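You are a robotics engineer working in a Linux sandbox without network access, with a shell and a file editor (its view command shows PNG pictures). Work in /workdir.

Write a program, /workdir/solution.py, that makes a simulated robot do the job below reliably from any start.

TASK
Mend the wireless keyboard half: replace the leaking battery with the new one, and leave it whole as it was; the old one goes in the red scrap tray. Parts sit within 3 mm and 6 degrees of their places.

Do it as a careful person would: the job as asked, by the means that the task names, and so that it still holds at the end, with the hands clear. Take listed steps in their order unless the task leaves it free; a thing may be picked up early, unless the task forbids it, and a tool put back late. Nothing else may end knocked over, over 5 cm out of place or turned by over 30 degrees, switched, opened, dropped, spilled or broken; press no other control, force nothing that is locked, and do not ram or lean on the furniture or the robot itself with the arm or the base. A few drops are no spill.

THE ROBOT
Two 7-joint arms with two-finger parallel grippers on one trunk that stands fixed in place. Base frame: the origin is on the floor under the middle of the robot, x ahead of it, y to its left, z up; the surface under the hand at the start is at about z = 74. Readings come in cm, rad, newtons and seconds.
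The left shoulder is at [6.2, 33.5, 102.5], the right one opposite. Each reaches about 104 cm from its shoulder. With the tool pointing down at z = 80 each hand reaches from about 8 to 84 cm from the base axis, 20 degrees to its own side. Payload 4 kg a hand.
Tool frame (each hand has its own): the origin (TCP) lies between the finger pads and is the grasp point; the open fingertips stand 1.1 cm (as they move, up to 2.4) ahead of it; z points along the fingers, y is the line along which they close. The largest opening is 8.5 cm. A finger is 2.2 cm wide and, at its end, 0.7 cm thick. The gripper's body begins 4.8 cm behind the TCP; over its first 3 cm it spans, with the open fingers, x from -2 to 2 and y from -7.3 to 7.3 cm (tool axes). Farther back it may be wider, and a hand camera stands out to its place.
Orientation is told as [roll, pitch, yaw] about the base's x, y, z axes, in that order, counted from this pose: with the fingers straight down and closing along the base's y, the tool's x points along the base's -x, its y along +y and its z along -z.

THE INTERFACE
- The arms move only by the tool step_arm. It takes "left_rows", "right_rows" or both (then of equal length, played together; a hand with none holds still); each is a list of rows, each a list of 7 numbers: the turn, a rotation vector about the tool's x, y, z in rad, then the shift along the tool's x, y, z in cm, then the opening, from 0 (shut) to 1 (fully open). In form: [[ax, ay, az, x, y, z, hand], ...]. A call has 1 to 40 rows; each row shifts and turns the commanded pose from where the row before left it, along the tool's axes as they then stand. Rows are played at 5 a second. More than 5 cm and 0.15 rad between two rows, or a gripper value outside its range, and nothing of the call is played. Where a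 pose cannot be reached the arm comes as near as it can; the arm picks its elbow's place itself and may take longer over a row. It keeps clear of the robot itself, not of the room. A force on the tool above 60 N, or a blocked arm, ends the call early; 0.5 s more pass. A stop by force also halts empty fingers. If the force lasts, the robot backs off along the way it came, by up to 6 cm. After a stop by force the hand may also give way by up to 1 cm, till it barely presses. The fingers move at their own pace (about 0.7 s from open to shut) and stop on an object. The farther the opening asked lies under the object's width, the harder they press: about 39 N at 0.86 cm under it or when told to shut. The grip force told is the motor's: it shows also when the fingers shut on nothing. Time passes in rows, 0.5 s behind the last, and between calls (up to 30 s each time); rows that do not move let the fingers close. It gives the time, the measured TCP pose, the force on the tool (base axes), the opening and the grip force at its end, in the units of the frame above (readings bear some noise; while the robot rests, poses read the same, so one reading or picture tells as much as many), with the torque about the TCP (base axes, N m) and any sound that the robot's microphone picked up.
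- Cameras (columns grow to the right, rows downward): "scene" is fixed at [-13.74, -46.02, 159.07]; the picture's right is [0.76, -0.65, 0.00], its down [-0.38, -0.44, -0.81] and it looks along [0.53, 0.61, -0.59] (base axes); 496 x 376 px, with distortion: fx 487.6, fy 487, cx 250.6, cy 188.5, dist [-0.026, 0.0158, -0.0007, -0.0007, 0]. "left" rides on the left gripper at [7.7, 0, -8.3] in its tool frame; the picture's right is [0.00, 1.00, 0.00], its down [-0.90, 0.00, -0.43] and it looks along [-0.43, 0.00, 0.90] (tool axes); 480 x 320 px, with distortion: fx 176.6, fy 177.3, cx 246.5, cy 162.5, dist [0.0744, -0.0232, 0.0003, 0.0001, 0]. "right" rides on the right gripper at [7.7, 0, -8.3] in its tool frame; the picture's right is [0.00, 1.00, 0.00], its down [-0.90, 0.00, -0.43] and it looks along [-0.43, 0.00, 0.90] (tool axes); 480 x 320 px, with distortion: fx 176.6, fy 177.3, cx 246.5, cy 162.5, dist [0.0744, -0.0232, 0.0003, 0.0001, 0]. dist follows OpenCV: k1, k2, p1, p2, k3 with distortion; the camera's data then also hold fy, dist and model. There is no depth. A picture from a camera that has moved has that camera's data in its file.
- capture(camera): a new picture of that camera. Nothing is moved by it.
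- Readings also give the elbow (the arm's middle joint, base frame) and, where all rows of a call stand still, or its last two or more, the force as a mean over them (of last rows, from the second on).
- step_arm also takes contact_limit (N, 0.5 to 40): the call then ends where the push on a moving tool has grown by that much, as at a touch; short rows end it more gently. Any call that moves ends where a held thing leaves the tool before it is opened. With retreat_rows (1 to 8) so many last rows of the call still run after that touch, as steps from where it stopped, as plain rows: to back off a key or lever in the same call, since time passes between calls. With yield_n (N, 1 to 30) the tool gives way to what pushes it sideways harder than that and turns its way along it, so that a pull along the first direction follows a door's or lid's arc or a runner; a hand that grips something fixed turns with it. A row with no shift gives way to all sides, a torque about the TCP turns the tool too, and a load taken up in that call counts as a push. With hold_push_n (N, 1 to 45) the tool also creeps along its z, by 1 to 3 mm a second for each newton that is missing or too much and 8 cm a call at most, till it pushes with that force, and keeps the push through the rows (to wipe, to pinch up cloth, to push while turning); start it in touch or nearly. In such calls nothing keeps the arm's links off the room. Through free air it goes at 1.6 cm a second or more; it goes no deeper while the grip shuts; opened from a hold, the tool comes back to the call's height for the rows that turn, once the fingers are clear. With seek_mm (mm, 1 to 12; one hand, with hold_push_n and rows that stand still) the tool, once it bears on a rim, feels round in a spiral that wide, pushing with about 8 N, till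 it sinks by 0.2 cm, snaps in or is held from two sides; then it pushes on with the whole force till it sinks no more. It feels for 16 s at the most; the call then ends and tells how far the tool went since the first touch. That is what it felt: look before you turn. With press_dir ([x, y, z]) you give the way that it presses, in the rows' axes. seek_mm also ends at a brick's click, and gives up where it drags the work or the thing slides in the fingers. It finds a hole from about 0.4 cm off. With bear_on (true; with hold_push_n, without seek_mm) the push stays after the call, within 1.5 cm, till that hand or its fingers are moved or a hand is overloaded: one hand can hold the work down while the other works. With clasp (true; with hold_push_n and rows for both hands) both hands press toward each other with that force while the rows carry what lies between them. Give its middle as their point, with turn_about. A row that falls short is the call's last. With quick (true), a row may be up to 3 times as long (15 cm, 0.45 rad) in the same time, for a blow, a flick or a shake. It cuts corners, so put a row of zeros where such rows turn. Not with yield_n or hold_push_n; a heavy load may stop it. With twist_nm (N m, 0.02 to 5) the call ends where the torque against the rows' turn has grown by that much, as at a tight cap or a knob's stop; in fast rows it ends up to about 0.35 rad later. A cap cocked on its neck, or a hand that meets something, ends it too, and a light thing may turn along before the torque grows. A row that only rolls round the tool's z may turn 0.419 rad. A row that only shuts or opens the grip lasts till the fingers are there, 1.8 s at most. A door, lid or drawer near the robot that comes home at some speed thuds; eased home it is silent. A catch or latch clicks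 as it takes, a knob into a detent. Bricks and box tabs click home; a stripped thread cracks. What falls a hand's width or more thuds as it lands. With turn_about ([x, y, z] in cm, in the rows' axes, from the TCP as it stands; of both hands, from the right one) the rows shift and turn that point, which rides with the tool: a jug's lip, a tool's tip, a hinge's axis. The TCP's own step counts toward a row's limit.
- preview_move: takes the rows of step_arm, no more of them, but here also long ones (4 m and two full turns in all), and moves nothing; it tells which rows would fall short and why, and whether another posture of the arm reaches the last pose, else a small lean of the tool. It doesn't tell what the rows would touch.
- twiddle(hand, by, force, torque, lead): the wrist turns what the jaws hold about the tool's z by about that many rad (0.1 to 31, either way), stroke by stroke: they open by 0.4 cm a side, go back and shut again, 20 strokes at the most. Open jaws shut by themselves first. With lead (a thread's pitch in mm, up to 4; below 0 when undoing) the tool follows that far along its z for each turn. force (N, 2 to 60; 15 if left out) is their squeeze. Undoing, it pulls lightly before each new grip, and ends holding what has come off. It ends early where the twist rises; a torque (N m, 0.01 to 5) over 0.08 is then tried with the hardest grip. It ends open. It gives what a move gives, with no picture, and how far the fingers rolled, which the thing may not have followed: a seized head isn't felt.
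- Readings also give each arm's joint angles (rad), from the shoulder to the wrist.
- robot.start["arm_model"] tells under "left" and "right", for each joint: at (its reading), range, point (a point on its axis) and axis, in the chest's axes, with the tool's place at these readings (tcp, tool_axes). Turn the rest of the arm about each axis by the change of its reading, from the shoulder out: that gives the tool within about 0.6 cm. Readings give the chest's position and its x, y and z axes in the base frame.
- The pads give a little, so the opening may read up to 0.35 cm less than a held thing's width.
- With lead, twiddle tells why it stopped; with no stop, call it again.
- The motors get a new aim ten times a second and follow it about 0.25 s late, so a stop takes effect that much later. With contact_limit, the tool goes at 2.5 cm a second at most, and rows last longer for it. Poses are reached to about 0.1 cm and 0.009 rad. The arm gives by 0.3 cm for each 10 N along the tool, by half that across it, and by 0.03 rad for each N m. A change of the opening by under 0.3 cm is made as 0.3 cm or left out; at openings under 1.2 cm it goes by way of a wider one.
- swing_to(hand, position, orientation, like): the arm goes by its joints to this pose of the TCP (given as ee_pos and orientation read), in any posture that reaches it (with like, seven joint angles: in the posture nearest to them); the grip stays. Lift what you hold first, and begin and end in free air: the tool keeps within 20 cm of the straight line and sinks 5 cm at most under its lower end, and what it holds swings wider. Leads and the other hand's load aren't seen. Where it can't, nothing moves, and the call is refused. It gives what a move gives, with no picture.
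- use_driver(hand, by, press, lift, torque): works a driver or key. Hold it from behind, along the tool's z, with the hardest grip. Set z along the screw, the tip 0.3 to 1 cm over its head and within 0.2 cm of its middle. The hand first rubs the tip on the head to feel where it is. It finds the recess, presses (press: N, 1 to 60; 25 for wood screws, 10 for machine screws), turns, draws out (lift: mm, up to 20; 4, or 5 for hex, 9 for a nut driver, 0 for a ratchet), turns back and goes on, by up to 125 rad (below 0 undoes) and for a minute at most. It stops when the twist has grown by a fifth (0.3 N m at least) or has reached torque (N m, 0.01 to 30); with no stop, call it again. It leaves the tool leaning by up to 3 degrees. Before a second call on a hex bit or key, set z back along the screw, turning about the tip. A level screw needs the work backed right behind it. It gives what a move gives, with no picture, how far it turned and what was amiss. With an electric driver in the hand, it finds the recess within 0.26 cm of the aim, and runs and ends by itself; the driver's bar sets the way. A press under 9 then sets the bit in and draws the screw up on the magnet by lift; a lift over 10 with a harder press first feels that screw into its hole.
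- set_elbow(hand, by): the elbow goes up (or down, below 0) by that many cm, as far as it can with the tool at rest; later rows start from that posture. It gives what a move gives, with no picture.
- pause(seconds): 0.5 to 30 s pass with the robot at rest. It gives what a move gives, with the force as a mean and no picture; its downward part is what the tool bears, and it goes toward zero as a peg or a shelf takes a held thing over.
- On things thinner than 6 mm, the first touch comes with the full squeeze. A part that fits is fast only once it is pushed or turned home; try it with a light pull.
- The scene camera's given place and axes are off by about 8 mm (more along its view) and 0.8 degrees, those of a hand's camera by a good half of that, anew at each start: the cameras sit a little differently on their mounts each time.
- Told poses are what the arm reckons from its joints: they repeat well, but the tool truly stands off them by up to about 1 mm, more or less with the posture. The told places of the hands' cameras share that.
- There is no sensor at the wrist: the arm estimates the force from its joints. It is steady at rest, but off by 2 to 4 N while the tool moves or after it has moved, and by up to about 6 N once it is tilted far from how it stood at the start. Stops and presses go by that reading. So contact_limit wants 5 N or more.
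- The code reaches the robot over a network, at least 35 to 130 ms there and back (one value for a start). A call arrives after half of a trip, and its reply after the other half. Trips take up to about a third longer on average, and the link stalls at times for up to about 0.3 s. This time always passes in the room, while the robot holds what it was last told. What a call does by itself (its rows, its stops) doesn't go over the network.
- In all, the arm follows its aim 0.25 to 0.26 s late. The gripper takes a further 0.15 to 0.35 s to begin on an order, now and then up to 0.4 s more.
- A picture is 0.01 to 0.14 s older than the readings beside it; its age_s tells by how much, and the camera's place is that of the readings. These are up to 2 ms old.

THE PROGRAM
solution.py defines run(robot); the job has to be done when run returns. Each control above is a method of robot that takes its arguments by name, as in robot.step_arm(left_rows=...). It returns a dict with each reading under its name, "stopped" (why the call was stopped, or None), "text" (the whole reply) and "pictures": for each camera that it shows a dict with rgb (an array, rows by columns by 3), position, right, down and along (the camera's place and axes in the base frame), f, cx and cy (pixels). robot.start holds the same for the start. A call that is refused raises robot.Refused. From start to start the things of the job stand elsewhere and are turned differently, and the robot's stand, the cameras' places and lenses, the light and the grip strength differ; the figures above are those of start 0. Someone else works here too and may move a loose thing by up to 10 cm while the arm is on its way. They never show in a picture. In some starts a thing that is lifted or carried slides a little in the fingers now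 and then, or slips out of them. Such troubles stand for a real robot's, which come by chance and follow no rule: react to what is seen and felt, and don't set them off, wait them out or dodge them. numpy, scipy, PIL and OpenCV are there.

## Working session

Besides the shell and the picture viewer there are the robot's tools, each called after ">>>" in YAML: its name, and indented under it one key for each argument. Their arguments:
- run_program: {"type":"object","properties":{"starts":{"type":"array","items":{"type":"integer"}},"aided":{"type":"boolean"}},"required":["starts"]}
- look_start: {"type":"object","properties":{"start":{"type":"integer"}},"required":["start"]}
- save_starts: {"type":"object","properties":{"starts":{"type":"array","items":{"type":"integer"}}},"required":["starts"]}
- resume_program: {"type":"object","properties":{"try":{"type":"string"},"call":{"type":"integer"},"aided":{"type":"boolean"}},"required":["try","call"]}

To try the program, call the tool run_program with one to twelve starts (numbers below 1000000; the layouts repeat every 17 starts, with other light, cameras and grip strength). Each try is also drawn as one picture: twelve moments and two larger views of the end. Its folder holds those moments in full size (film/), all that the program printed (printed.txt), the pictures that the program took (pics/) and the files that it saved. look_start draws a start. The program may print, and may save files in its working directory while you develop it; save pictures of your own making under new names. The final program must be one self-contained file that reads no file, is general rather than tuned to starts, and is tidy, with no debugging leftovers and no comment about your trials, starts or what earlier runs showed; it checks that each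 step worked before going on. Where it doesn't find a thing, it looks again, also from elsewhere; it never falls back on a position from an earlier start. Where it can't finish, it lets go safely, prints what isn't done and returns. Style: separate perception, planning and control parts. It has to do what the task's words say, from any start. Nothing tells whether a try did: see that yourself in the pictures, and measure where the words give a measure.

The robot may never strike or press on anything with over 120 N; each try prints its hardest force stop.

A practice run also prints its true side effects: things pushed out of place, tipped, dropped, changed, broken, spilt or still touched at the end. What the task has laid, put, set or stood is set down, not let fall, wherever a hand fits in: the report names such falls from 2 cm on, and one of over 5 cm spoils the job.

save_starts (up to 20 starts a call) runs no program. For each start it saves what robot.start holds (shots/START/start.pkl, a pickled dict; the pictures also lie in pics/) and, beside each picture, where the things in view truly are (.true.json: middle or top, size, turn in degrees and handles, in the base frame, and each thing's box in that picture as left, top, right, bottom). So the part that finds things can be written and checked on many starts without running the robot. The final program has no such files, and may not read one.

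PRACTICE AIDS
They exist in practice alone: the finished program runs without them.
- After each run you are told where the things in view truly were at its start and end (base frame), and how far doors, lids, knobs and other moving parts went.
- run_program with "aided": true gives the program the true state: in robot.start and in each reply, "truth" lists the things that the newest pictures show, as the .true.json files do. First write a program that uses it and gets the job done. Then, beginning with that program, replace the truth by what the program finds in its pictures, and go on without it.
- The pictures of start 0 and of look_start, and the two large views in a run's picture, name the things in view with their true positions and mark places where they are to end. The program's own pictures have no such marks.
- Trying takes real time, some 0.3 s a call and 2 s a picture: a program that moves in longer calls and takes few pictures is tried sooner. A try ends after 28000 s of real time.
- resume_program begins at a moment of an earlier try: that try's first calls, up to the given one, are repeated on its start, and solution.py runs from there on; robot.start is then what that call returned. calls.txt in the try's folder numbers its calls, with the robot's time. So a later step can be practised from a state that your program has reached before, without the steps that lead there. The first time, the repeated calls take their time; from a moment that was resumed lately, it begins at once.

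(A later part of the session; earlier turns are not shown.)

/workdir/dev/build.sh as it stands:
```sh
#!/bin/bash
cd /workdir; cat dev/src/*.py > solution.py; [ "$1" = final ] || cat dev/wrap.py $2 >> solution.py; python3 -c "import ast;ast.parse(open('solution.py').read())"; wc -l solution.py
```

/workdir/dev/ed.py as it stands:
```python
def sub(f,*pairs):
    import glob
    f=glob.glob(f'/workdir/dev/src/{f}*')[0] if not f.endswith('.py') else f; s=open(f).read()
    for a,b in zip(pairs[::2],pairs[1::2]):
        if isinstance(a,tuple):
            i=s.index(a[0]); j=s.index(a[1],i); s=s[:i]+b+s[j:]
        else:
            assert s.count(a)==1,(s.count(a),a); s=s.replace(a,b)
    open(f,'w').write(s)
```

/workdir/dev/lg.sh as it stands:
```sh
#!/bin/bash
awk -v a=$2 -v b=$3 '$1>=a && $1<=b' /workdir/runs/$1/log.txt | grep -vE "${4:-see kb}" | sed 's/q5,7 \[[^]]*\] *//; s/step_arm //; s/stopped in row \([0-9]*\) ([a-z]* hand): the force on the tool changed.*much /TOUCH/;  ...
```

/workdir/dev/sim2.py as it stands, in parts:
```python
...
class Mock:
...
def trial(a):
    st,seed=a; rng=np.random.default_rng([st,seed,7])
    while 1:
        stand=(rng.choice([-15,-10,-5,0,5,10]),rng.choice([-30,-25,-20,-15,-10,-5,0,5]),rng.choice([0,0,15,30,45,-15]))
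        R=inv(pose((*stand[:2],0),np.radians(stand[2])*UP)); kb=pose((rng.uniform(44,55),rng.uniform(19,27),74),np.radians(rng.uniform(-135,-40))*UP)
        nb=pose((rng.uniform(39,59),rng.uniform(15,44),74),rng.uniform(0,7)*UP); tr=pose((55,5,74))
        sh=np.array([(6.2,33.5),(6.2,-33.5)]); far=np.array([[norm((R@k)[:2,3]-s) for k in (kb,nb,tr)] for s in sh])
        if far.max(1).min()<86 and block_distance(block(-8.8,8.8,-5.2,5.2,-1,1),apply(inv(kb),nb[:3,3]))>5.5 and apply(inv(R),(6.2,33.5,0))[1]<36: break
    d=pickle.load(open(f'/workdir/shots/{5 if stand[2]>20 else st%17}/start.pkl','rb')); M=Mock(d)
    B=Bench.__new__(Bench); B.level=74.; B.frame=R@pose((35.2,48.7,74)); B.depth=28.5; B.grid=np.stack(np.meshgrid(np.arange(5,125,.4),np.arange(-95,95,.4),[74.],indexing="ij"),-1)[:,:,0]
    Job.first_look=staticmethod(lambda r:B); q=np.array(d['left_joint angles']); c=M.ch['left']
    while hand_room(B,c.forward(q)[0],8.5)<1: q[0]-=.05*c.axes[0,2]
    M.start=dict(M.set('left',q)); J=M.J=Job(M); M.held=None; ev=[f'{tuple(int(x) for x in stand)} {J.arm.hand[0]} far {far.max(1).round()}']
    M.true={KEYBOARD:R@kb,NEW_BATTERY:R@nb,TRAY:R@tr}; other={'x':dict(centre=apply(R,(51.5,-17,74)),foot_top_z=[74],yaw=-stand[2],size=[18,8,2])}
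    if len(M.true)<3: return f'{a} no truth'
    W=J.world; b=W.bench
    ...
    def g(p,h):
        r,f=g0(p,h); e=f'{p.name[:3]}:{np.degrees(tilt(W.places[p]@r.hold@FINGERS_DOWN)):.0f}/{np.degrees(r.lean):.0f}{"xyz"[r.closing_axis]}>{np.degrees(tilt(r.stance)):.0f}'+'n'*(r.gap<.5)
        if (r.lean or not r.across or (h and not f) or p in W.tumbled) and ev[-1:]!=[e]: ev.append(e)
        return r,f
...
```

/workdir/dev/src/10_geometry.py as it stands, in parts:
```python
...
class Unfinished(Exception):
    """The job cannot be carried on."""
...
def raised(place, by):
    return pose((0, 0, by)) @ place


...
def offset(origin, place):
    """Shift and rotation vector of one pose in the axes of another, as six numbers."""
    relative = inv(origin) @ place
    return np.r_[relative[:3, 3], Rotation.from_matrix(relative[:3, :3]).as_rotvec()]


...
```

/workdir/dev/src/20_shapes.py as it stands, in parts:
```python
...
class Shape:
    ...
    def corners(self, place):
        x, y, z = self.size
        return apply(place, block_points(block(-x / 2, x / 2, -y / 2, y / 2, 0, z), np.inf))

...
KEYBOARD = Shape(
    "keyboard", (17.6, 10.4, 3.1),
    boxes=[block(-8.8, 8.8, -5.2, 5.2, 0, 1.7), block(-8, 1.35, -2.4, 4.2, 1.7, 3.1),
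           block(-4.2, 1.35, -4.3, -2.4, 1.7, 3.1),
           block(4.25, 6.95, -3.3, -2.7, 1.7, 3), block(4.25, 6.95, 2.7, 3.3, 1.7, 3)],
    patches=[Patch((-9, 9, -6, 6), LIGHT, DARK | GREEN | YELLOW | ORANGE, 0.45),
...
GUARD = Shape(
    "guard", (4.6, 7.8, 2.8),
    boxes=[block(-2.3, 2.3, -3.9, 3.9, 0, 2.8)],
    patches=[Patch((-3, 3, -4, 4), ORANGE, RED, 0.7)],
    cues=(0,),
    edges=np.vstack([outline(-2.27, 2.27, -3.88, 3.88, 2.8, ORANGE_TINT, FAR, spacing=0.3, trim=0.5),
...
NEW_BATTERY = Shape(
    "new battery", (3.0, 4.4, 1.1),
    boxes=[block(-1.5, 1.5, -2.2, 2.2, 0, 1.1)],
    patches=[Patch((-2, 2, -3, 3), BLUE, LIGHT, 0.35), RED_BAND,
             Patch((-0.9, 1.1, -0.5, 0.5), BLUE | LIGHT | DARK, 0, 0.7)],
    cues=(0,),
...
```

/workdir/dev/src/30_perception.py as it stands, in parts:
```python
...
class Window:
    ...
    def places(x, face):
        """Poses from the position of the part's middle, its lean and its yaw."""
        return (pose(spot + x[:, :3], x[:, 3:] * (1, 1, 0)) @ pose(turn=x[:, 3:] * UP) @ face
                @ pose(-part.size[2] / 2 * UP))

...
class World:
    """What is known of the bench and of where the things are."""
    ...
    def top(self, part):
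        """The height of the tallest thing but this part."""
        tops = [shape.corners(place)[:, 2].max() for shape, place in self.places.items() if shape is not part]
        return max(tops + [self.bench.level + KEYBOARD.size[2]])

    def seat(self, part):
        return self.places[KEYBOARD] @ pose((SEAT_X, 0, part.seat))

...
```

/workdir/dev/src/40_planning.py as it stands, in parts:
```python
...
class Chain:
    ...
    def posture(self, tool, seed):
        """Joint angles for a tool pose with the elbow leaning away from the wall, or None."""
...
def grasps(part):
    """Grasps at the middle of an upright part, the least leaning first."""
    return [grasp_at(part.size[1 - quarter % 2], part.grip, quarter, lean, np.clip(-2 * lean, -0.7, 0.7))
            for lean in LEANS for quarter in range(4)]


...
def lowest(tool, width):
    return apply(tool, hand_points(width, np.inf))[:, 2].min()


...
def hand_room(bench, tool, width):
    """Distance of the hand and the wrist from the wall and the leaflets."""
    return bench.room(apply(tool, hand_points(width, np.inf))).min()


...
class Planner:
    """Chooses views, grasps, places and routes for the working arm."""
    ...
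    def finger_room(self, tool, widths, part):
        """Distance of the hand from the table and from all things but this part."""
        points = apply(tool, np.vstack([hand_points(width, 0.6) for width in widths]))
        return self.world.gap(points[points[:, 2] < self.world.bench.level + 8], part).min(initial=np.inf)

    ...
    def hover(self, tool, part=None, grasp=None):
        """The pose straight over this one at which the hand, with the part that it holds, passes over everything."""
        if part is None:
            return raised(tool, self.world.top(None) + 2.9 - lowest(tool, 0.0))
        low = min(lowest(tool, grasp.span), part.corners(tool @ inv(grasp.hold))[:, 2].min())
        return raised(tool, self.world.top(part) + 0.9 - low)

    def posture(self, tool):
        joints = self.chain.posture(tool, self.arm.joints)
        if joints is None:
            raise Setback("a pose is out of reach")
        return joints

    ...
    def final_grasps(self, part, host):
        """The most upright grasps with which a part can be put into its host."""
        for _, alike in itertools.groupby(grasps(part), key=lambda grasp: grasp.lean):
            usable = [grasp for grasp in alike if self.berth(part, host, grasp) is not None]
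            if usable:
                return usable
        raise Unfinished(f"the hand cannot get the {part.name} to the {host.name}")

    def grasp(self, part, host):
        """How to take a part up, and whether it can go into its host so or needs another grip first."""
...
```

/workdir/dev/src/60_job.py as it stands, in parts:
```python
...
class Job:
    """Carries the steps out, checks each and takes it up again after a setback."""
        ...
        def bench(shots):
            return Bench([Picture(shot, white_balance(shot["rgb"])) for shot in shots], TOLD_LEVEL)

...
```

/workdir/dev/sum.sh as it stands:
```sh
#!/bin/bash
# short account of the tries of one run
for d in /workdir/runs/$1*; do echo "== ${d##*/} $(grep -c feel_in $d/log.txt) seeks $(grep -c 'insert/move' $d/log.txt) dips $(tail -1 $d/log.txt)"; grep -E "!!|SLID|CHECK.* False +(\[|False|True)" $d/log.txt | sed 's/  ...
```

```bash
cd /workdir/dev; export OMP_NUM_THREADS=1 OPENBLAS_NUM_THREADS=1; cat > s3.py <<'E'
import sys; A=eval(sys.argv[1])
import sim2
from sim2 import *
J0=Job.bring
def b(s,p,h):
    if p is GUARD and h is None: print({k.name[:5]:np.r_[v[:2,3],offset(s.world.bench.frame,v)[[0,1,5]]].round(1).tolist() for k,v in s.world.places.items() if k in(KEYBOARD,NEW_BATTERY)})
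    return J0(s,p,h)
Job.bring=b; P0=Planner.berth; n=[0]
def berth(s,p,h,g,slack=0.):
    r=P0(s,p,h,g,slack)
    if slack and r is None and n[0]<2:
        n[0]+=1; T=s.world.seat(p)@g.hold; print('no berth',p.name,[s.chain.posture(t,s.arm.joints) for t in (T,s.hover(T))])
    return r
Planner.berth=berth; L0=World.lies_in
def li(s,p,h):
    r=L0(s,p,h)
    if h is KEYBOARD and not r and n[0]<4: n[0]+=1; print('not in',p.name,offset(s.seat(p),s.places[p]))
    return r
World.lies_in=li
for a in A: print(trial(a))
E
timeout 300 python3 s3.py '[(23,0),(11,0)]'
```

```text
{'keybo': [74.7, 7.6, 15.7, -24.7, -1.8], 'new b': [74.2, 28.0, 5.1, -7.3, 0.4]}
not in new battery [-15.57  -9.85  -1.7   -0.    -0.     2.14]
not in new battery [-15.57  -9.85  -1.7   -0.    -0.     2.14]
not in guard [ 9.72 -3.76 -1.7  -0.    0.    0.  ]
not in guard [ 9.72 -3.76 -1.7  -0.    0.    0.  ]
23.0 FAIL the guard did not end in its place room 3.5 lee 0.31 n 260 7s (-10, -20, 30) l far [77. 92.] lea:12/12x>0 new:12/12x>0
{'keybo': [30.3, 50.1, 12.1, -28.2, -1.2], 'new b': [20.2, 71.1, 7.7, -5.3, 0.3]}
11.0 FAIL there is no room to grip the new battery room 3.0 lee 0.36 n 63 60s (5, -20, -15) l far [ 40. 105.] gua:12/12x>0 con:12/12x>0 lea:12/12x>0
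```

```bash
cd /workdir/dev; export OMP_NUM_THREADS=1 OPENBLAS_NUM_THREADS=1; cat > s3.py <<'E'
import sys; A=eval(sys.argv[1])
from sim2 import *
G0=Planner.grasp; n=[0]
def g(s,p,h):
    try: r=G0(s,p,h)
    except Setback: r=(0,0)
    if h and not r[1] and p.name==sys.argv[2] and n[0]<2:
        n[0]+=1
        for x in (s.final_grasps(p,h) if r[0] else grasps(p)[:12]):
            T=s.world.places[p]@x.hold; print(round(hand_room(s.world.bench,T,x.opening),1),round(s.finger_room(T,(x.span+.3,x.opening),p),2),[s.chain.posture(t,s.arm.joints) for t in (T,s.hover(T))])
    if not r[0]: print(s.chain.limits.T); raise Unfinished()
    return r
Planner.grasp=g
for a in A: print(trial(a))
E
timeout 300 python3 s3.py '[(23,0)]' guard; timeout 200 python3 s3.py '[(11,0)]' 'new battery' | tail -7
```

```text
23.0 FAIL the guard did not end in its place room 3.5 lee 0.31 n 260 7s (-10, -20, 30) l far [77. 92.] lea:12/12x>0 new:12/12x>0
-1.8 0.43 [array([-0.74,  0.78,  0.85,  2.18, -1.34,  0.73, -1.14]), array([-0.64,  0.65,  0.99,  2.15, -1.1 ,  0.8 , -1.35])]
1.5 0.41 [array([-0.5 ,  0.78,  0.84,  2.13, -0.93,  0.47,  2.98]), array([-0.41,  0.67,  0.96,  2.1 , -0.69,  0.6 ,  2.79])]
-3.9 0.43 [array([-0.65,  0.87,  0.76,  1.83, -0.57,  0.88,  1.1 ]), array([-0.6 ,  0.77,  0.84,  1.8 , -0.48,  1.  ,  1.06])]
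-8.5 0.41 [array([-0.84,  0.85,  0.78,  1.87, -0.86,  0.99, -0.05]), array([-0.79,  0.75,  0.86,  1.84, -0.76,  1.1 , -0.14])]
[[-3.05 -2.2  -3.05  0.03 -3.05  0.15 -3.05]
 [ 3.05  2.2   3.05  2.53  3.05  2.04  3.05]]
11.0 FAIL  room 3.0 lee 0.36 n 63 18s (5, -20, -15) l far [ 40. 105.] gua:12/12x>0 con:12/12x>0 lea:12/12x>0
```

```bash
cd /workdir/dev; export OMP_NUM_THREADS=1 OPENBLAS_NUM_THREADS=1; python3 - <<'E'
from ed import sub
sub('40', '''        tool = place @ grasp.hold
        return (hand_room''', '''        tool = place @ grasp.hold
        over = clear_of(tool, max(self.world.top(part), part.corners(place)[:, 2].max()))
        return (hand_room''', 'for each in (tool, self.hover(tool))', 'for each in (tool, over)',
'''            return raised(tool, self.world.top(None) + 2.9 - lowest(tool, 0.0))''', '''            return clear_of(tool, self.world.top(None))''',
'''def ranked_grasps(''', '''def clear_of(tool, top):
    """The pose straight over this one at which the empty hand passes over things of that height."""
    return raised(tool, top + 2.9 - lowest(tool, 0.0))


def ranked_grasps(''')
E
sed -i 's/if far.max(1).min()<86 and/if (84<far.max(1).min()<97 if st>=1000 else far.max(1).min()<86) and/' sim2.py; timeout 570 python3 sim2.py '[23,*range(1000,1040)]' '[0]' > sim2.txt; grep -c " ok " sim2.txt; grep -E "FAIL|CRASH|lee -|room -|room 0.[0-5]" sim2.txt | cut -c1-170; grep " ok " sim2.txt | sed 's/.*far \[//; s/\].*//' | awk '{print ($1<$2?$1:$2)+0}' | sort -n | tr '\n' ' '
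```

```text
33
1006.0 FAIL there is no room to grip the new battery room 5.2 lee 0.36 n 67 47s (-10, -30, 45) r far [88. 96.] gua:12/12x>0 con:12/12x>0 lea:12/12x>0
1009.0 FAIL there is no room to grip the new battery room 6.6 lee 0.45 n 55 44s (-10, -30, 45) r far [93. 99.]
1011.0 FAIL there is no free place for the new battery room 2.5 lee 0.41 n 62 2s (-15, -30, 30) l far [88. 96.] gua:12/12x>0 con:12/12x>0 lea:24/24x>0 new:35/35y>0
1012.0 FAIL there is no room to grip the new battery room 6.5 lee 0.30 n 58 41s (-10, -30, 30) l far [ 87. 109.] lea:12/12x>0
1014.0 FAIL there is no room to grip the new battery room 3.3 lee 0.27 n 69 45s (-15, -25, 30) l far [ 89. 106.] gua:35/35x>0 con:35/35x>0 lea:35/35x>0 lea:24/24x>0
1029.0 FAIL there is no room to grip the new battery room 4.7 lee 0.34 n 71 45s (-10, -30, 30) l far [ 88. 108.] gua:24/24x>0 con:24/24x>0 lea:24/24x>0 lea:12/12x>0
1030.0 FAIL there is no room to grip the new battery room 6.6 lee 0.35 n 57 82s (-15, -30, 45) r far [95. 98.]
1032.0 FAIL there is no room to grip the new battery room 6.6 lee 0.34 n 57 63s (-15, -25, 30) l far [ 86. 103.] gua:12/12x>0 con:12/12x>0 lea:24/24x>0
77 84 84 84 84 85 85 85 85 85 85 85 86 86 86 86 86 87 87 87 87 87 87 87 87 89 89 89 92 92 94 94 96 
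```

```bash
cd /workdir && dev/build.sh
```

```text
1852 solution.py
```

>>> run_program:
  starts: [102,103,104,105,106,107,108,109,110,111,112,113]
  aided: true

```text
start 102: the program ran to its end; ended at 309 s after 221 calls; force stops 0; side effects: none; picture: runs/024_start102/film.png
truly, at the start (base frame, cm): wireless keyboard half middle [54.0, 21.4, 75.5], turned -78.0 degrees; new battery middle [57.4, 43.4, 74.5], turned -102.0 degrees; controller guard middle [55.1, 15.9, 77.1], turned -78.0 degrees; red scrap tray top [55.0, 5.0, 74.4], turned -90.0 degrees; macro pad board middle [46.8, -17.0, 76.4], turned -89.0 degrees; red scrap tray middle [55.0, 5.0, 75.2], turned -90.0 degrees; board rest middle [51.5, -17.0, 74.7], turned -90.0 degrees; four-key switch plate middle [56.2, -17.0, 75.7], turned -91.0 degrees; battery leaflet middle [73.7, 22.5, 87.3], turned -90.0 degrees
truly, at the end (base frame, cm): wireless keyboard half middle [54.0, 21.4, 75.5], turned -78.0 degrees; controller guard middle [55.1, 15.9, 77.1], turned -78.0 degrees; leaking battery middle [54.9, 5.0, 74.9], turned -90.0 degrees; red scrap tray top [55.0, 5.0, 74.4], turned -90.0 degrees; red scrap tray middle [55.0, 5.0, 75.2], turned -90.0 degrees; battery leaflet middle [73.7, 22.5, 87.3], turned -90.0 degrees; macro pad base middle [55.0, -37.5, 75.7], turned -90.0 degrees; macro pad leaflet middle [73.7, -35.5, 87.3], turned -90.0 degrees; macro pad board middle [46.8, -17.0, 76.4], turned -89.0 degrees; four-key switch plate middle [56.2, -17.0, 75.7], turned -91.0 degrees; board rest middle [51.5, -17.0, 74.7], turned -90.0 degrees
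The battery is replaced and the keyboard is whole.

start 103: the program ran to its end; ended at 295 s after 227 calls; force stops 0; side effects: none; picture: runs/024_start103/film.png
truly, at the start (base frame, cm): wireless keyboard half middle [49.8, 24.7, 75.5], turned -42.0 degrees; new battery middle [43.7, 43.0, 74.5], turned -31.0 degrees; controller guard middle [54.0, 21.0, 77.1], turned -42.0 degrees; red scrap tray top [55.0, 5.0, 74.4], turned -90.0 degrees; red scrap tray middle [55.0, 5.0, 75.2], turned -90.0 degrees; macro pad board middle [46.8, -17.0, 76.4], turned -89.0 degrees; board rest middle [51.5, -17.0, 74.7], turned -90.0 degrees; four-key switch plate middle [56.2, -17.0, 75.7], turned -91.0 degrees; battery leaflet middle [73.0, 21.0, 87.3], turned -91.0 degrees
truly, at the end (base frame, cm): wireless keyboard half middle [49.8, 24.7, 75.5], turned -42.0 degrees; controller guard middle [54.0, 21.0, 77.1], turned -42.0 degrees; leaking battery middle [54.9, 5.2, 74.9], turned -91.0 degrees; red scrap tray top [55.0, 5.0, 74.4], turned -90.0 degrees; battery leaflet middle [73.0, 21.0, 87.3], turned -91.0 degrees; red scrap tray middle [55.0, 5.0, 75.2], turned -90.0 degrees; macro pad base middle [55.0, -37.5, 75.7], turned -90.0 degrees; macro pad leaflet middle [73.7, -35.5, 87.3], turned -90.0 degrees; four-key switch plate middle [56.2, -17.0, 75.7], turned -91.0 degrees; macro pad board middle [46.8, -17.0, 76.4], turned -89.0 degrees; board rest middle [51.5, -17.0, 74.7], turned -90.0 degrees
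The battery is replaced and the keyboard is whole.

start 104: the program ran to its end; ended at 339 s after 232 calls; force stops 0; side effects: none; picture: runs/024_start104/film.png
truly, at the start (base frame, cm): wireless keyboard half middle [52.6, 21.1, 75.5], turned -97.0 degrees; new battery middle [55.0, 40.9, 74.5], turned 10.0 degrees; controller guard middle [52.0, 15.6, 77.1], turned -97.0 degrees; red scrap tray top [60.0, 5.0, 74.4], turned -90.0 degrees; macro pad board middle [51.8, -17.0, 76.4], turned -89.0 degrees; red scrap tray middle [60.0, 5.0, 75.2], turned -90.0 degrees; board rest middle [56.5, -17.0, 74.7], turned -90.0 degrees; four-key switch plate middle [61.2, -17.0, 75.7], turned -91.0 degrees
truly, at the end (base frame, cm): wireless keyboard half middle [52.6, 21.1, 75.5], turned -98.0 degrees; controller guard middle [51.8, 15.6, 77.1], turned -98.0 degrees; leaking battery middle [59.9, 5.2, 74.9], turned -90.0 degrees; red scrap tray top [60.0, 5.0, 74.4], turned -90.0 degrees; red scrap tray middle [60.0, 5.0, 75.2], turned -90.0 degrees; battery leaflet middle [78.4, 26.0, 87.3], turned -89.0 degrees; macro pad base middle [60.0, -37.5, 75.7], turned -90.0 degrees; macro pad board middle [51.8, -17.0, 76.4], turned -89.0 degrees; board rest middle [56.5, -17.0, 74.7], turned -90.0 degrees; four-key switch plate middle [61.2, -17.0, 75.7], turned -91.0 degrees; macro pad leaflet middle [78.7, -35.5, 87.3], turned -90.0 degrees
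The battery is replaced and the keyboard is whole.

start 105: the program ran to its end; ended at 266 s after 199 calls; force stops 0; side effects: none; picture: runs/024_start105/film.png
truly, at the start (base frame, cm): wireless keyboard half middle [49.3, 27.0, 75.5], turned -60.0 degrees; new battery middle [55.4, 45.9, 74.5], turned 100.0 degrees; controller guard middle [52.1, 22.1, 77.1], turned -60.0 degrees; red scrap tray top [55.0, 10.0, 74.4], turned -90.0 degrees; macro pad board middle [46.8, -12.0, 76.4], turned -89.0 degrees; board rest middle [51.5, -12.0, 74.7], turned -90.0 degrees; red scrap tray middle [55.0, 10.0, 75.2], turned -90.0 degrees; four-key switch plate middle [56.2, -12.0, 75.7], turned -91.0 degrees; battery leaflet middle [71.1, 30.7, 87.3], turned -91.0 degrees; macro pad base middle [55.0, -32.5, 75.7], turned -90.0 degrees
truly, at the end (base frame, cm): wireless keyboard half middle [49.3, 27.0, 75.5], turned -60.0 degrees; controller guard middle [52.1, 22.1, 77.1], turned -60.0 degrees; leaking battery middle [54.8, 10.1, 74.9], turned -90.0 degrees; red scrap tray top [55.0, 10.0, 74.4], turned -90.0 degrees; red scrap tray middle [55.0, 10.0, 75.2], turned -90.0 degrees; battery leaflet middle [71.1, 30.7, 87.3], turned -91.0 degrees; macro pad base middle [55.0, -32.5, 75.7], turned -90.0 degrees; macro pad leaflet middle [73.7, -30.5, 87.3], turned -90.0 degrees; four-key switch plate middle [56.2, -12.0, 75.7], turned -91.0 degrees; macro pad board middle [46.8, -12.0, 76.4], turned -89.0 degrees; board rest middle [51.5, -12.0, 74.7], turned -90.0 degrees
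The battery is replaced and the keyboard is whole.

start 106: the program ran to its end; ended at 219 s after 172 calls; force stops 0; side effects: none; picture: runs/024_start106/film.png
truly, at the start (base frame, cm): wireless keyboard half middle [36.4, 25.1, 75.5], turned -79.0 degrees; new battery middle [47.5, 21.1, 74.5], turned -5.0 degrees; controller guard middle [37.5, 19.6, 77.1], turned -79.0 degrees; red scrap tray top [45.0, 5.0, 74.4], turned -90.0 degrees; red scrap tray middle [45.0, 5.0, 75.2], turned -90.0 degrees; macro pad board middle [36.8, -17.0, 76.4], turned -89.0 degrees; board rest middle [41.5, -17.0, 74.7], turned -90.0 degrees; four-key switch plate middle [46.2, -17.0, 75.7], turned -91.0 degrees; battery leaflet middle [63.6, 20.0, 87.3], turned -90.0 degrees
truly, at the end (base frame, cm): wireless keyboard half middle [36.4, 25.1, 75.5], turned -79.0 degrees; controller guard middle [37.5, 19.6, 77.1], turned -79.0 degrees; leaking battery middle [44.8, 5.1, 74.9], turned -91.0 degrees; red scrap tray top [45.0, 5.0, 74.4], turned -90.0 degrees; red scrap tray middle [45.0, 5.0, 75.2], turned -90.0 degrees; macro pad leaflet middle [63.7, -35.5, 87.3], turned -90.0 degrees; battery leaflet middle [63.6, 20.0, 87.3], turned -90.0 degrees; macro pad base middle [45.0, -37.5, 75.7], turned -90.0 degrees; four-key switch plate middle [46.2, -17.0, 75.7], turned -91.0 degrees; board rest middle [41.5, -17.0, 74.7], turned -90.0 degrees; macro pad board middle [36.8, -17.0, 76.4], turned -89.0 degrees
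The battery is replaced and the keyboard is whole.

start 107: the program ran to its end; ended at 275 s after 202 calls; force stops 0; side effects: none; picture: runs/024_start107/film.png
truly, at the start (base frame, cm): wireless keyboard half middle [73.5, -9.4, 75.5], turned -143.0 degrees; new battery middle [88.2, -10.7, 74.5], turned 175.0 degrees; controller guard middle [69.0, -12.7, 77.1], turned -143.0 degrees; red scrap tray top [74.7, -26.9, 74.4], turned 40.0 degrees; macro pad board middle [49.3, -38.1, 76.4], turned -134.0 degrees; board rest middle [52.7, -41.4, 74.7], turned -135.0 degrees; four-key switch plate middle [56.0, -44.7, 75.7], turned -136.0 degrees; macro pad base middle [40.6, -58.3, 75.7], turned -135.0 degrees; red scrap tray middle [74.7, -26.9, 75.2], turned 40.0 degrees
truly, at the end (base frame, cm): wireless keyboard half middle [73.5, -9.4, 75.5], turned -143.0 degrees; new battery middle [69.0, -12.8, 76.2], turned -143.0 degrees; controller guard middle [69.0, -12.7, 77.1], turned -143.0 degrees; leaking battery middle [74.8, -27.0, 74.9], turned -139.0 degrees; red scrap tray top [74.7, -26.9, 74.4], turned 40.0 degrees; red scrap tray middle [74.7, -26.9, 75.2], turned 40.0 degrees; battery leaflet middle [95.9, -28.7, 87.3], turned -135.0 degrees; macro pad board middle [49.3, -38.1, 76.4], turned -134.0 degrees; board rest middle [52.7, -41.4, 74.7], turned -135.0 degrees; four-key switch plate middle [56.0, -44.7, 75.7], turned -136.0 degrees
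The battery is replaced and the keyboard is whole.

start 108: the program ran to its end; ended at 321 s after 229 calls; force stops 0; side effects: none; picture: runs/024_start108/film.png
truly, at the start (base frame, cm): wireless keyboard half middle [57.8, 22.8, 75.5], turned -67.0 degrees; new battery middle [61.7, 40.9, 74.5], turned 75.0 degrees; controller guard middle [60.0, 17.6, 77.1], turned -67.0 degrees; red scrap tray top [60.0, 5.0, 74.4], turned -90.0 degrees; macro pad board middle [51.8, -17.0, 76.4], turned -89.0 degrees; red scrap tray middle [60.0, 5.0, 75.2], turned -90.0 degrees; board rest middle [56.5, -17.0, 74.7], turned -90.0 degrees; four-key switch plate middle [61.2, -17.0, 75.7], turned -91.0 degrees
truly, at the end (base frame, cm): wireless keyboard half middle [57.8, 22.8, 75.5], turned -67.0 degrees; controller guard middle [60.0, 17.6, 77.1], turned -67.0 degrees; leaking battery middle [59.7, 5.1, 74.9], turned -90.0 degrees; red scrap tray top [60.0, 5.0, 74.4], turned -90.0 degrees; battery leaflet middle [78.1, 22.8, 87.3], turned -90.0 degrees; red scrap tray middle [60.0, 5.0, 75.2], turned -90.0 degrees; macro pad base middle [60.0, -37.5, 75.7], turned -90.0 degrees; macro pad leaflet middle [78.7, -35.5, 87.3], turned -90.0 degrees; macro pad board middle [51.8, -17.0, 76.4], turned -89.0 degrees; four-key switch plate middle [61.2, -17.0, 75.7], turned -91.0 degrees; board rest middle [56.5, -17.0, 74.7], turned -90.0 degrees
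The battery is replaced and the keyboard is whole.

start 109: the program ran to its end; ended at 263 s after 192 calls; force stops 0; side effects: none; picture: runs/024_start109/film.png
truly, at the start (base frame, cm): wireless keyboard half middle [37.6, 24.4, 75.5], turned -91.0 degrees; new battery middle [48.5, 31.8, 74.5], turned 107.0 degrees; controller guard middle [37.6, 18.8, 77.1], turned -91.0 degrees; red scrap tray top [45.0, 5.0, 74.4], turned -90.0 degrees; red scrap tray middle [45.0, 5.0, 75.2], turned -90.0 degrees; battery leaflet middle [63.7, 22.5, 87.3], turned -90.0 degrees; four-key switch plate middle [46.2, -17.0, 75.7], turned -91.0 degrees; board rest middle [41.5, -17.0, 74.7], turned -90.0 degrees; macro pad board middle [36.8, -17.0, 76.4], turned -89.0 degrees
truly, at the end (base frame, cm): wireless keyboard half middle [37.7, 24.4, 75.5], turned -90.0 degrees; controller guard middle [37.6, 18.8, 77.1], turned -90.0 degrees; leaking battery middle [44.8, 5.0, 74.9], turned -90.0 degrees; red scrap tray top [45.0, 5.0, 74.4], turned -90.0 degrees; red scrap tray middle [45.0, 5.0, 75.2], turned -90.0 degrees; macro pad leaflet middle [63.7, -35.5, 87.3], turned -90.0 degrees; battery leaflet middle [63.7, 22.5, 87.3], turned -90.0 degrees; macro pad base middle [45.0, -37.5, 75.7], turned -90.0 degrees; macro pad board middle [36.8, -17.0, 76.4], turned -89.0 degrees; board rest middle [41.5, -17.0, 74.7], turned -90.0 degrees; four-key switch plate middle [46.2, -17.0, 75.7], turned -91.0 degrees
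The battery is replaced and the keyboard is whole.

start 110: the program ran to its end; ended at 454 s after 322 calls; force stops 0; side effects: none; picture: runs/024_start110/film.png
truly, at the start (base frame, cm): wireless keyboard half middle [55.0, 23.9, 75.5], turned -80.0 degrees; new battery middle [45.5, 41.6, 74.5], turned 88.0 degrees; controller guard middle [56.0, 18.4, 77.1], turned -80.0 degrees; red scrap tray top [60.0, 5.0, 74.4], turned -90.0 degrees; macro pad board middle [51.8, -17.0, 76.4], turned -89.0 degrees; red scrap tray middle [60.0, 5.0, 75.2], turned -90.0 degrees; board rest middle [56.5, -17.0, 74.7], turned -90.0 degrees; four-key switch plate middle [61.2, -17.0, 75.7], turned -91.0 degrees
truly, at the end (base frame, cm): wireless keyboard half middle [55.0, 23.9, 75.5], turned -80.0 degrees; controller guard middle [56.0, 18.4, 77.1], turned -80.0 degrees; leaking battery middle [60.0, 5.1, 74.9], turned -90.0 degrees; red scrap tray top [60.0, 5.0, 74.4], turned -90.0 degrees; red scrap tray middle [60.0, 5.0, 75.2], turned -90.0 degrees; battery leaflet middle [78.0, 23.6, 87.3], turned -92.0 degrees; macro pad base middle [60.0, -37.5, 75.7], turned -90.0 degrees; macro pad leaflet middle [78.7, -35.5, 87.3], turned -90.0 degrees; macro pad board middle [51.8, -17.0, 76.4], turned -89.0 degrees; board rest middle [56.5, -17.0, 74.7], turned -90.0 degrees; four-key switch plate middle [61.2, -17.0, 75.7], turned -91.0 degrees
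The battery is replaced and the keyboard is whole.

start 111: the program ran to its end; ended at 211 s after 133 calls; force stops 0; side effects: none; picture: runs/024_start111/film.png
truly, at the start (base frame, cm): wireless keyboard half middle [44.7, 26.9, 75.5], turned -93.0 degrees; new battery middle [48.2, 44.5, 74.5], turned 92.0 degrees; controller guard middle [44.4, 21.3, 77.1], turned -93.0 degrees; red scrap tray top [50.0, 10.0, 74.4], turned -90.0 degrees; red scrap tray middle [50.0, 10.0, 75.2], turned -90.0 degrees; macro pad board middle [41.8, -12.0, 76.4], turned -89.0 degrees; board rest middle [46.5, -12.0, 74.7], turned -90.0 degrees; four-key switch plate middle [51.2, -12.0, 75.7], turned -91.0 degrees; battery leaflet middle [66.3, 28.4, 87.3], turned -89.0 degrees
truly, at the end (base frame, cm): wireless keyboard half middle [44.7, 26.9, 75.5], turned -93.0 degrees; controller board middle [44.4, 21.3, 77.4], turned -93.0 degrees; controller guard middle [38.9, 11.8, 75.4], turned -93.0 degrees; leaking battery middle [49.7, 10.1, 74.9], turned -90.0 degrees; red scrap tray top [50.0, 10.0, 74.4], turned -90.0 degrees; red scrap tray middle [50.0, 10.0, 75.2], turned -90.0 degrees; macro pad leaflet middle [68.7, -30.5, 87.3], turned -90.0 degrees; battery leaflet middle [66.3, 28.4, 87.3], turned -89.0 degrees; macro pad base middle [50.0, -32.5, 75.7], turned -90.0 degrees; four-key switch plate middle [51.2, -12.0, 75.7], turned -91.0 degrees; board rest middle [46.5, -12.0, 74.7], turned -90.0 degrees; macro pad board middle [41.8, -12.0, 76.4], turned -89.0 degrees
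Stopped: there is no free place for the controller board. Not done: click the controller board back on; click the guard back on.

start 112: the program ran to its end; ended at 249 s after 173 calls; force stops 0; side effects: none; picture: runs/024_start112/film.png
truly, at the start (base frame, cm): wireless keyboard half middle [48.9, 29.0, 75.5], turned -83.0 degrees; new battery middle [61.4, 24.2, 74.5], turned 145.0 degrees; controller guard middle [49.5, 23.5, 77.1], turned -83.0 degrees; red scrap tray top [60.0, 10.0, 74.4], turned -90.0 degrees; macro pad board middle [51.8, -12.0, 76.4], turned -89.0 degrees; board rest middle [56.5, -12.0, 74.7], turned -90.0 degrees; red scrap tray middle [60.0, 10.0, 75.2], turned -90.0 degrees; four-key switch plate middle [61.2, -12.0, 75.7], turned -91.0 degrees; battery leaflet middle [77.0, 22.9, 87.3], turned -93.0 degrees
truly, at the end (base frame, cm): wireless keyboard half middle [48.9, 29.0, 75.5], turned -83.0 degrees; controller guard middle [49.5, 23.5, 77.1], turned -83.0 degrees; leaking battery middle [60.0, 9.9, 74.9], turned -90.0 degrees; red scrap tray top [60.0, 10.0, 74.4], turned -90.0 degrees; red scrap tray middle [60.0, 10.0, 75.2], turned -90.0 degrees; battery leaflet middle [77.0, 22.9, 87.3], turned -93.0 degrees; macro pad base middle [60.0, -32.5, 75.7], turned -90.0 degrees; macro pad leaflet middle [78.7, -30.5, 87.3], turned -90.0 degrees; macro pad board middle [51.8, -12.0, 76.4], turned -89.0 degrees; four-key switch plate middle [61.2, -12.0, 75.7], turned -91.0 degrees; board rest middle [56.5, -12.0, 74.7], turned -90.0 degrees
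The battery is replaced and the keyboard is whole.

start 113: the program ran to its end; ended at 235 s after 168 calls; force stops 0; side effects: none; picture: runs/024_start113/film.png
truly, at the start (base frame, cm): wireless keyboard half middle [54.1, 21.6, 75.5], turned -100.0 degrees; new battery middle [49.5, 36.1, 74.5], turned 46.0 degrees; controller guard middle [53.1, 16.1, 77.1], turned -100.0 degrees; red scrap tray top [55.0, 5.0, 74.4], turned -90.0 degrees; macro pad board middle [46.8, -17.0, 76.4], turned -89.0 degrees; red scrap tray middle [55.0, 5.0, 75.2], turned -90.0 degrees; board rest middle [51.5, -17.0, 74.7], turned -90.0 degrees; four-key switch plate middle [56.2, -17.0, 75.7], turned -91.0 degrees; battery leaflet middle [72.2, 21.9, 87.3], turned -90.0 degrees
truly, at the end (base frame, cm): wireless keyboard half middle [54.1, 21.6, 75.5], turned -100.0 degrees; controller guard middle [53.1, 16.1, 77.1], turned -100.0 degrees; leaking battery middle [54.5, 5.1, 74.9], turned -91.0 degrees; red scrap tray top [55.0, 5.0, 74.4], turned -90.0 degrees; red scrap tray middle [55.0, 5.0, 75.2], turned -90.0 degrees; battery leaflet middle [72.2, 21.9, 87.3], turned -90.0 degrees; macro pad base middle [55.0, -37.5, 75.7], turned -90.0 degrees; macro pad leaflet middle [73.7, -35.5, 87.3], turned -90.0 degrees; four-key switch plate middle [56.2, -17.0, 75.7], turned -91.0 degrees; macro pad board middle [46.8, -17.0, 76.4], turned -89.0 degrees; board rest middle [51.5, -17.0, 74.7], turned -90.0 degrees
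The battery is replaced and the keyboard is whole.
```

```bash
cd /workdir && dev/sum.sh 024 8 140 | grep -v "CHECK new kb False"
```

```text
== 024_start102 0 seeks 3 dips 221   309 END cpu 28
114 179 !! MOVED new [57.3 36.7 74.5] -102.0 -> [58.5 39.1 74.5] -102.0 0
115 180 !! MOVED new [58.5 39.1 74.5] -102.0 -> [60.6 43.7 74.5] -102.0 0
== 024_start103 0 seeks 3 dips 227   295 END cpu 18
== 024_start104 3 seeks 11 dips 232   339 END cpu 15
205 295 hold guard [-0.05 0.03 -0.41 0.09 -0.52 0.38] SLID
== 024_start105 0 seeks 3 dips 199   266 END cpu 14
== 024_start106 0 seeks 3 dips 172   219 END cpu 12
== 024_start107 0 seeks 3 dips 202   275 END cpu 16
== 024_start108 1 seeks 6 dips 229   320 END cpu 15
== 024_start109 1 seeks 6 dips 192   263 END cpu 21
166 233 !! MOVED guard [34.3 9.5 75.4] -91.0 -> [32.0 4.1 75.4] -93.0 0
== 024_start110 0 seeks 3 dips 322   454 END cpu 36
125 187 !! Dropped a part slipped out of the fingers
126 187 !! MOVED new [50.2 32.0 77.0] 35.0 -> [49.8 32.4 76.1] 15.0 55
158 229 CHECK new - False False
158 229 !! TUMBLED new [-0.02 -0.24 0.04] tilt 54 true 55 7s
158 229 CHECK new - False False
== 024_start111 0 seeks 2 dips 133   211 END cpu 135
 56 88 !! MOVED board [53.0 18.6 75.7] -123.0 -> [53.0 18.6 75.0] -121.0 26
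 99 145 hold new [-0.29 -0.03 -0.04 0.07 -0.57 0.16] SLID
124 171 hold board [-0.09 0.08 0.38 4.56 -3.47 1.52] SLID
129 176 !! Setback the controller board met something on its way down
129 176 !! Setback there is no free place for the controller board
129 176 !! Unfinished there is no free place for the controller board
129 176 !! Setback there is no free place for the controller board
131 207 !! MOVED board [44.4 21.3 78.4] -91.0 -> [44.4 21.3 77.4] -93.0 0
== 024_start112 0 seeks 3 dips 173   249 END cpu 21
115 178 !! MOVED board [59.2 32.6 74.7] -83.0 -> [59.3 41.6 74.7] -99.0 0
116 181 !! Setback the controller board has moved
== 024_start113 0 seeks 3 dips 168   235 END cpu 22
```

```bash
cd /workdir; dev/lg.sh 024_start111 46 60 'set_elbow|see kb' 180; echo; dev/lg.sh 024_start111 113 129 'set_elbow|see kb|travel/follow' 180; cd dev; export OMP_NUM_THREADS=1; ls ../runs/024_start111/p* | sed 's/.*\/p//; s/.pkl//' | tr '\n' ' '
```

```text
 46 76 pick/grip/move [44.3 21.48 79.38] 177 F [-0.1 -1.1 -0.3] w 4.32 
 47 78 pick/grip/set_opening [44.34 21.41 79.39] 177 F [-0.6 -3.6 0.3] w 3.0 ['heard: pop']
 48 80 pick/rise/move [44.32 21.52 80.75] 177 F [-0.4 0.0 -0.3] w 3.0 
 49 80 hold board [-0.04 -0.02 -0. -1.07 0.07 -0.2 ] err [-0.15 -0.16 0.08 -1.24 0.25 0.1 ] tilt 0 seat [-0.16 -0.05 1.36 -1.07 0.3 -0.2 ] 
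 50 82 carry/travel/follow [49.12 19.86 80.8] 160 F [-1.6 -1.7 0.4] w 3.0 
 52 84 carry/travel/follow [52.82 18.62 80.75] 147 F [0.4 -0.9 -0.6] w 3.0 
 53 84 hold board [ 0.03 0. 0.07 0.28 -0.25 0.07] err [-0.02 -0.21 0.04 0.07 -0.35 0.14] tilt 1 
 54 86 bring/put/move [52.86 18.68 78.0] 147 F [-0.1 -1.2 0.5] w 3.0 
 55 88 bring/put/move [52.91 18.67 77.77] 147 F [-0.2 -1.5 0.8] w 3.0 TOUCH
 56 88 !! MOVED board [53.0 18.6 75.7] -123.0 -> [53.0 18.6 75.0] -121.0 26
 56 90 put/let_go/set_opening [52.89 18.67 77.77] 147 F [-0.4 -2.0 0.5] w 4.29 
 57 91 put/let_go/move [52.88 18.69 79.67] 147 F [-0.2 -2.1 -0.4] w 4.29 
 58 91 see board err [-0.53 -0.32 -0.3 -0. -0. -8.82] tilt 26 0.1s
 58 91 CHECK board - True False
 58 91 CHECK board - True False
 58 91 STEP old tray
 58 91 grasp old lean 0 axis 0 stance 0 tool 0 gap 0.65 final True
 59 92 travel/rise/move [52.88 18.56 82.52] 147 F [-0.7 -0.8 -0.3] w 4.29 
 60 94 approach/travel/follow [48.05 20.21 82.49] 164 F [-1.8 -0.8 -1.4] w 4.29 

113 159 put/let_go/move [44.23 21.32 80.03] -3 F [-0.7 -1.8 0.3] w 4.29 
114 159 see new err [-0.12 -0.16 0.05 0.19 0.22 0.02] tilt 0 0.1s
114 159 CHECK new kb True [ 0.07 -0. -0.08 0.01 0.01 -0. ] [ 0.01 -0.01 0. 0. 0. -0. ] False
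114 159 CHECK new kb True [ 0.07 -0. -0.08 0.01 0.01 -0. ] [ 0.01 -0.01 0. 0. 0. -0. ] False
114 159 STEP board kb
114 159 grasp board lean 0 axis 0 stance 0 tool 0 gap 0.65 final True
115 160 travel/rise/move [44.29 21.34 82.54] -3 F [-1.0 -0.9 0.6] w 4.29 
118 163 see board err [-0.11 -0.06 -0.3 0. -0. 2.53] tilt 26 0.1s
118 163 grasp board lean 0 axis 0 stance 0 tool 0 gap 0.65 final True
119 165 pick/grip/move [52.98 18.82 78.26] -27 F [-0.3 -1.6 -0.3] w 4.29 
120 165 see board err [-0.11 0.01 -0.3 0. -0. 2.53] tilt 26 0.1s
121 167 pick/grip/move [53.06 18.78 76.7] -27 F [-1.0 -1.6 0.0] w 4.29 
122 169 pick/grip/set_opening [53.06 18.76 76.75] -28 F [-1.1 -1.6 -0.3] w 2.92 
123 171 pick/rise/move [53.0 18.75 80.83] -28 F [-0.6 -2.1 -0.7] w 2.92 
124 171 hold board [-0.09 0.08 0.38 4.56 -3.47 1.52] err [-0.16 -0.09 0.05 4.55 -3.48 1.04] tilt 25 SLID
127 174 hold board [ 0.05 0.02 -0.02 2.65 -3.09 -0.25] err [-0.21 -0.1 -0.02 2.25 -2.9 -1.02] tilt 22 seat [ 0.03 -0.04 1.73 2.52 -2.8 -0.33] 
128 176 bring/put/move [44.35 21.3 80.07] -3 F [0.5 -1.1 0.7] w 2.92 TOUCH
129 176 hold board [ 0.03 0. 0.03 0.12 -2.95 0.04] err [-0.23 -0.09 0.02 0.5 -3.81 -1.49] tilt 20 seat [ 0.01 -0.09 1.11 0.85 -3.81 0.18] 
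129 176 !! Setback the controller board met something on its way down
129 176 !! Setback there is no free place for the controller board
129 176 !! Setback there is no free place for the controller board
129 176 !! Setback there is no free place for the controller board
129 176 !! Setback there is no free place for the controller board
129 176 !! Setback there is no free place for the controller board
129 176 !! Setback there is no free place for the controller board
129 176 !! Setback there is no free place for the controller board
129 176 !! Setback there is no free place for the controller board
129 176 !! Setback there is no free place for the controller board
129 176 !! Setback there is no free place for the controller board
129 176 !! Setback there is no free place for the controller board
129 176 !! Setback there is no free place for the controller board
129 176 !! Setback there is no free place for the controller board
129 176 !! Unfinished there is no free place for the controller board
129 176 !! Setback there is no free place for the controller board
004 007 011 015 020 026 028 032 034 039 043 045 049 053 058 062 064 068 071 076 081 083 087 099 101 108 111 114 118 120 124 127 129 rinted.txt  ics: 000_left.json 000_left.png 000_right.json 000_right.png 000_scene.json 000_scene.png 006_left.json 006_left.png 010_left.json 010_left.png 014_left.json 014_left.png 019_left.json 019_left.png 025_left.json 025_left.png 033_left.json 033_left.png 035_left.json 035_left.png 040_left.json 040_left.png 042_left.json 042_left.png 049_left.json 049_left.png 054_left.json 054_left.png 056_left.json 056_left.png 061_left.json 061_left.png 066_left.json 066_left.png 072_left.json 072_left.png 077_left.json 077_left.png 079_left.json 079_left.png 084_left.json 084_left.png 087_left.json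 087_left.png 094_left.json 094_left.png 100_left.json 100_left.png 102_left.json 102_left.png 107_left.json 107_left.png 121_left.json 121_left.png 123_left.json 123_left.png 131_left.json 131_left.png 134_left.json 134_left.png 137_left.json 137_left.png 142_left.json 142_left.png 144_left.json 144_left.png 149_left.json 149_left.png 152_left.json 152_left.png 154_left.json 154_left.png 
```

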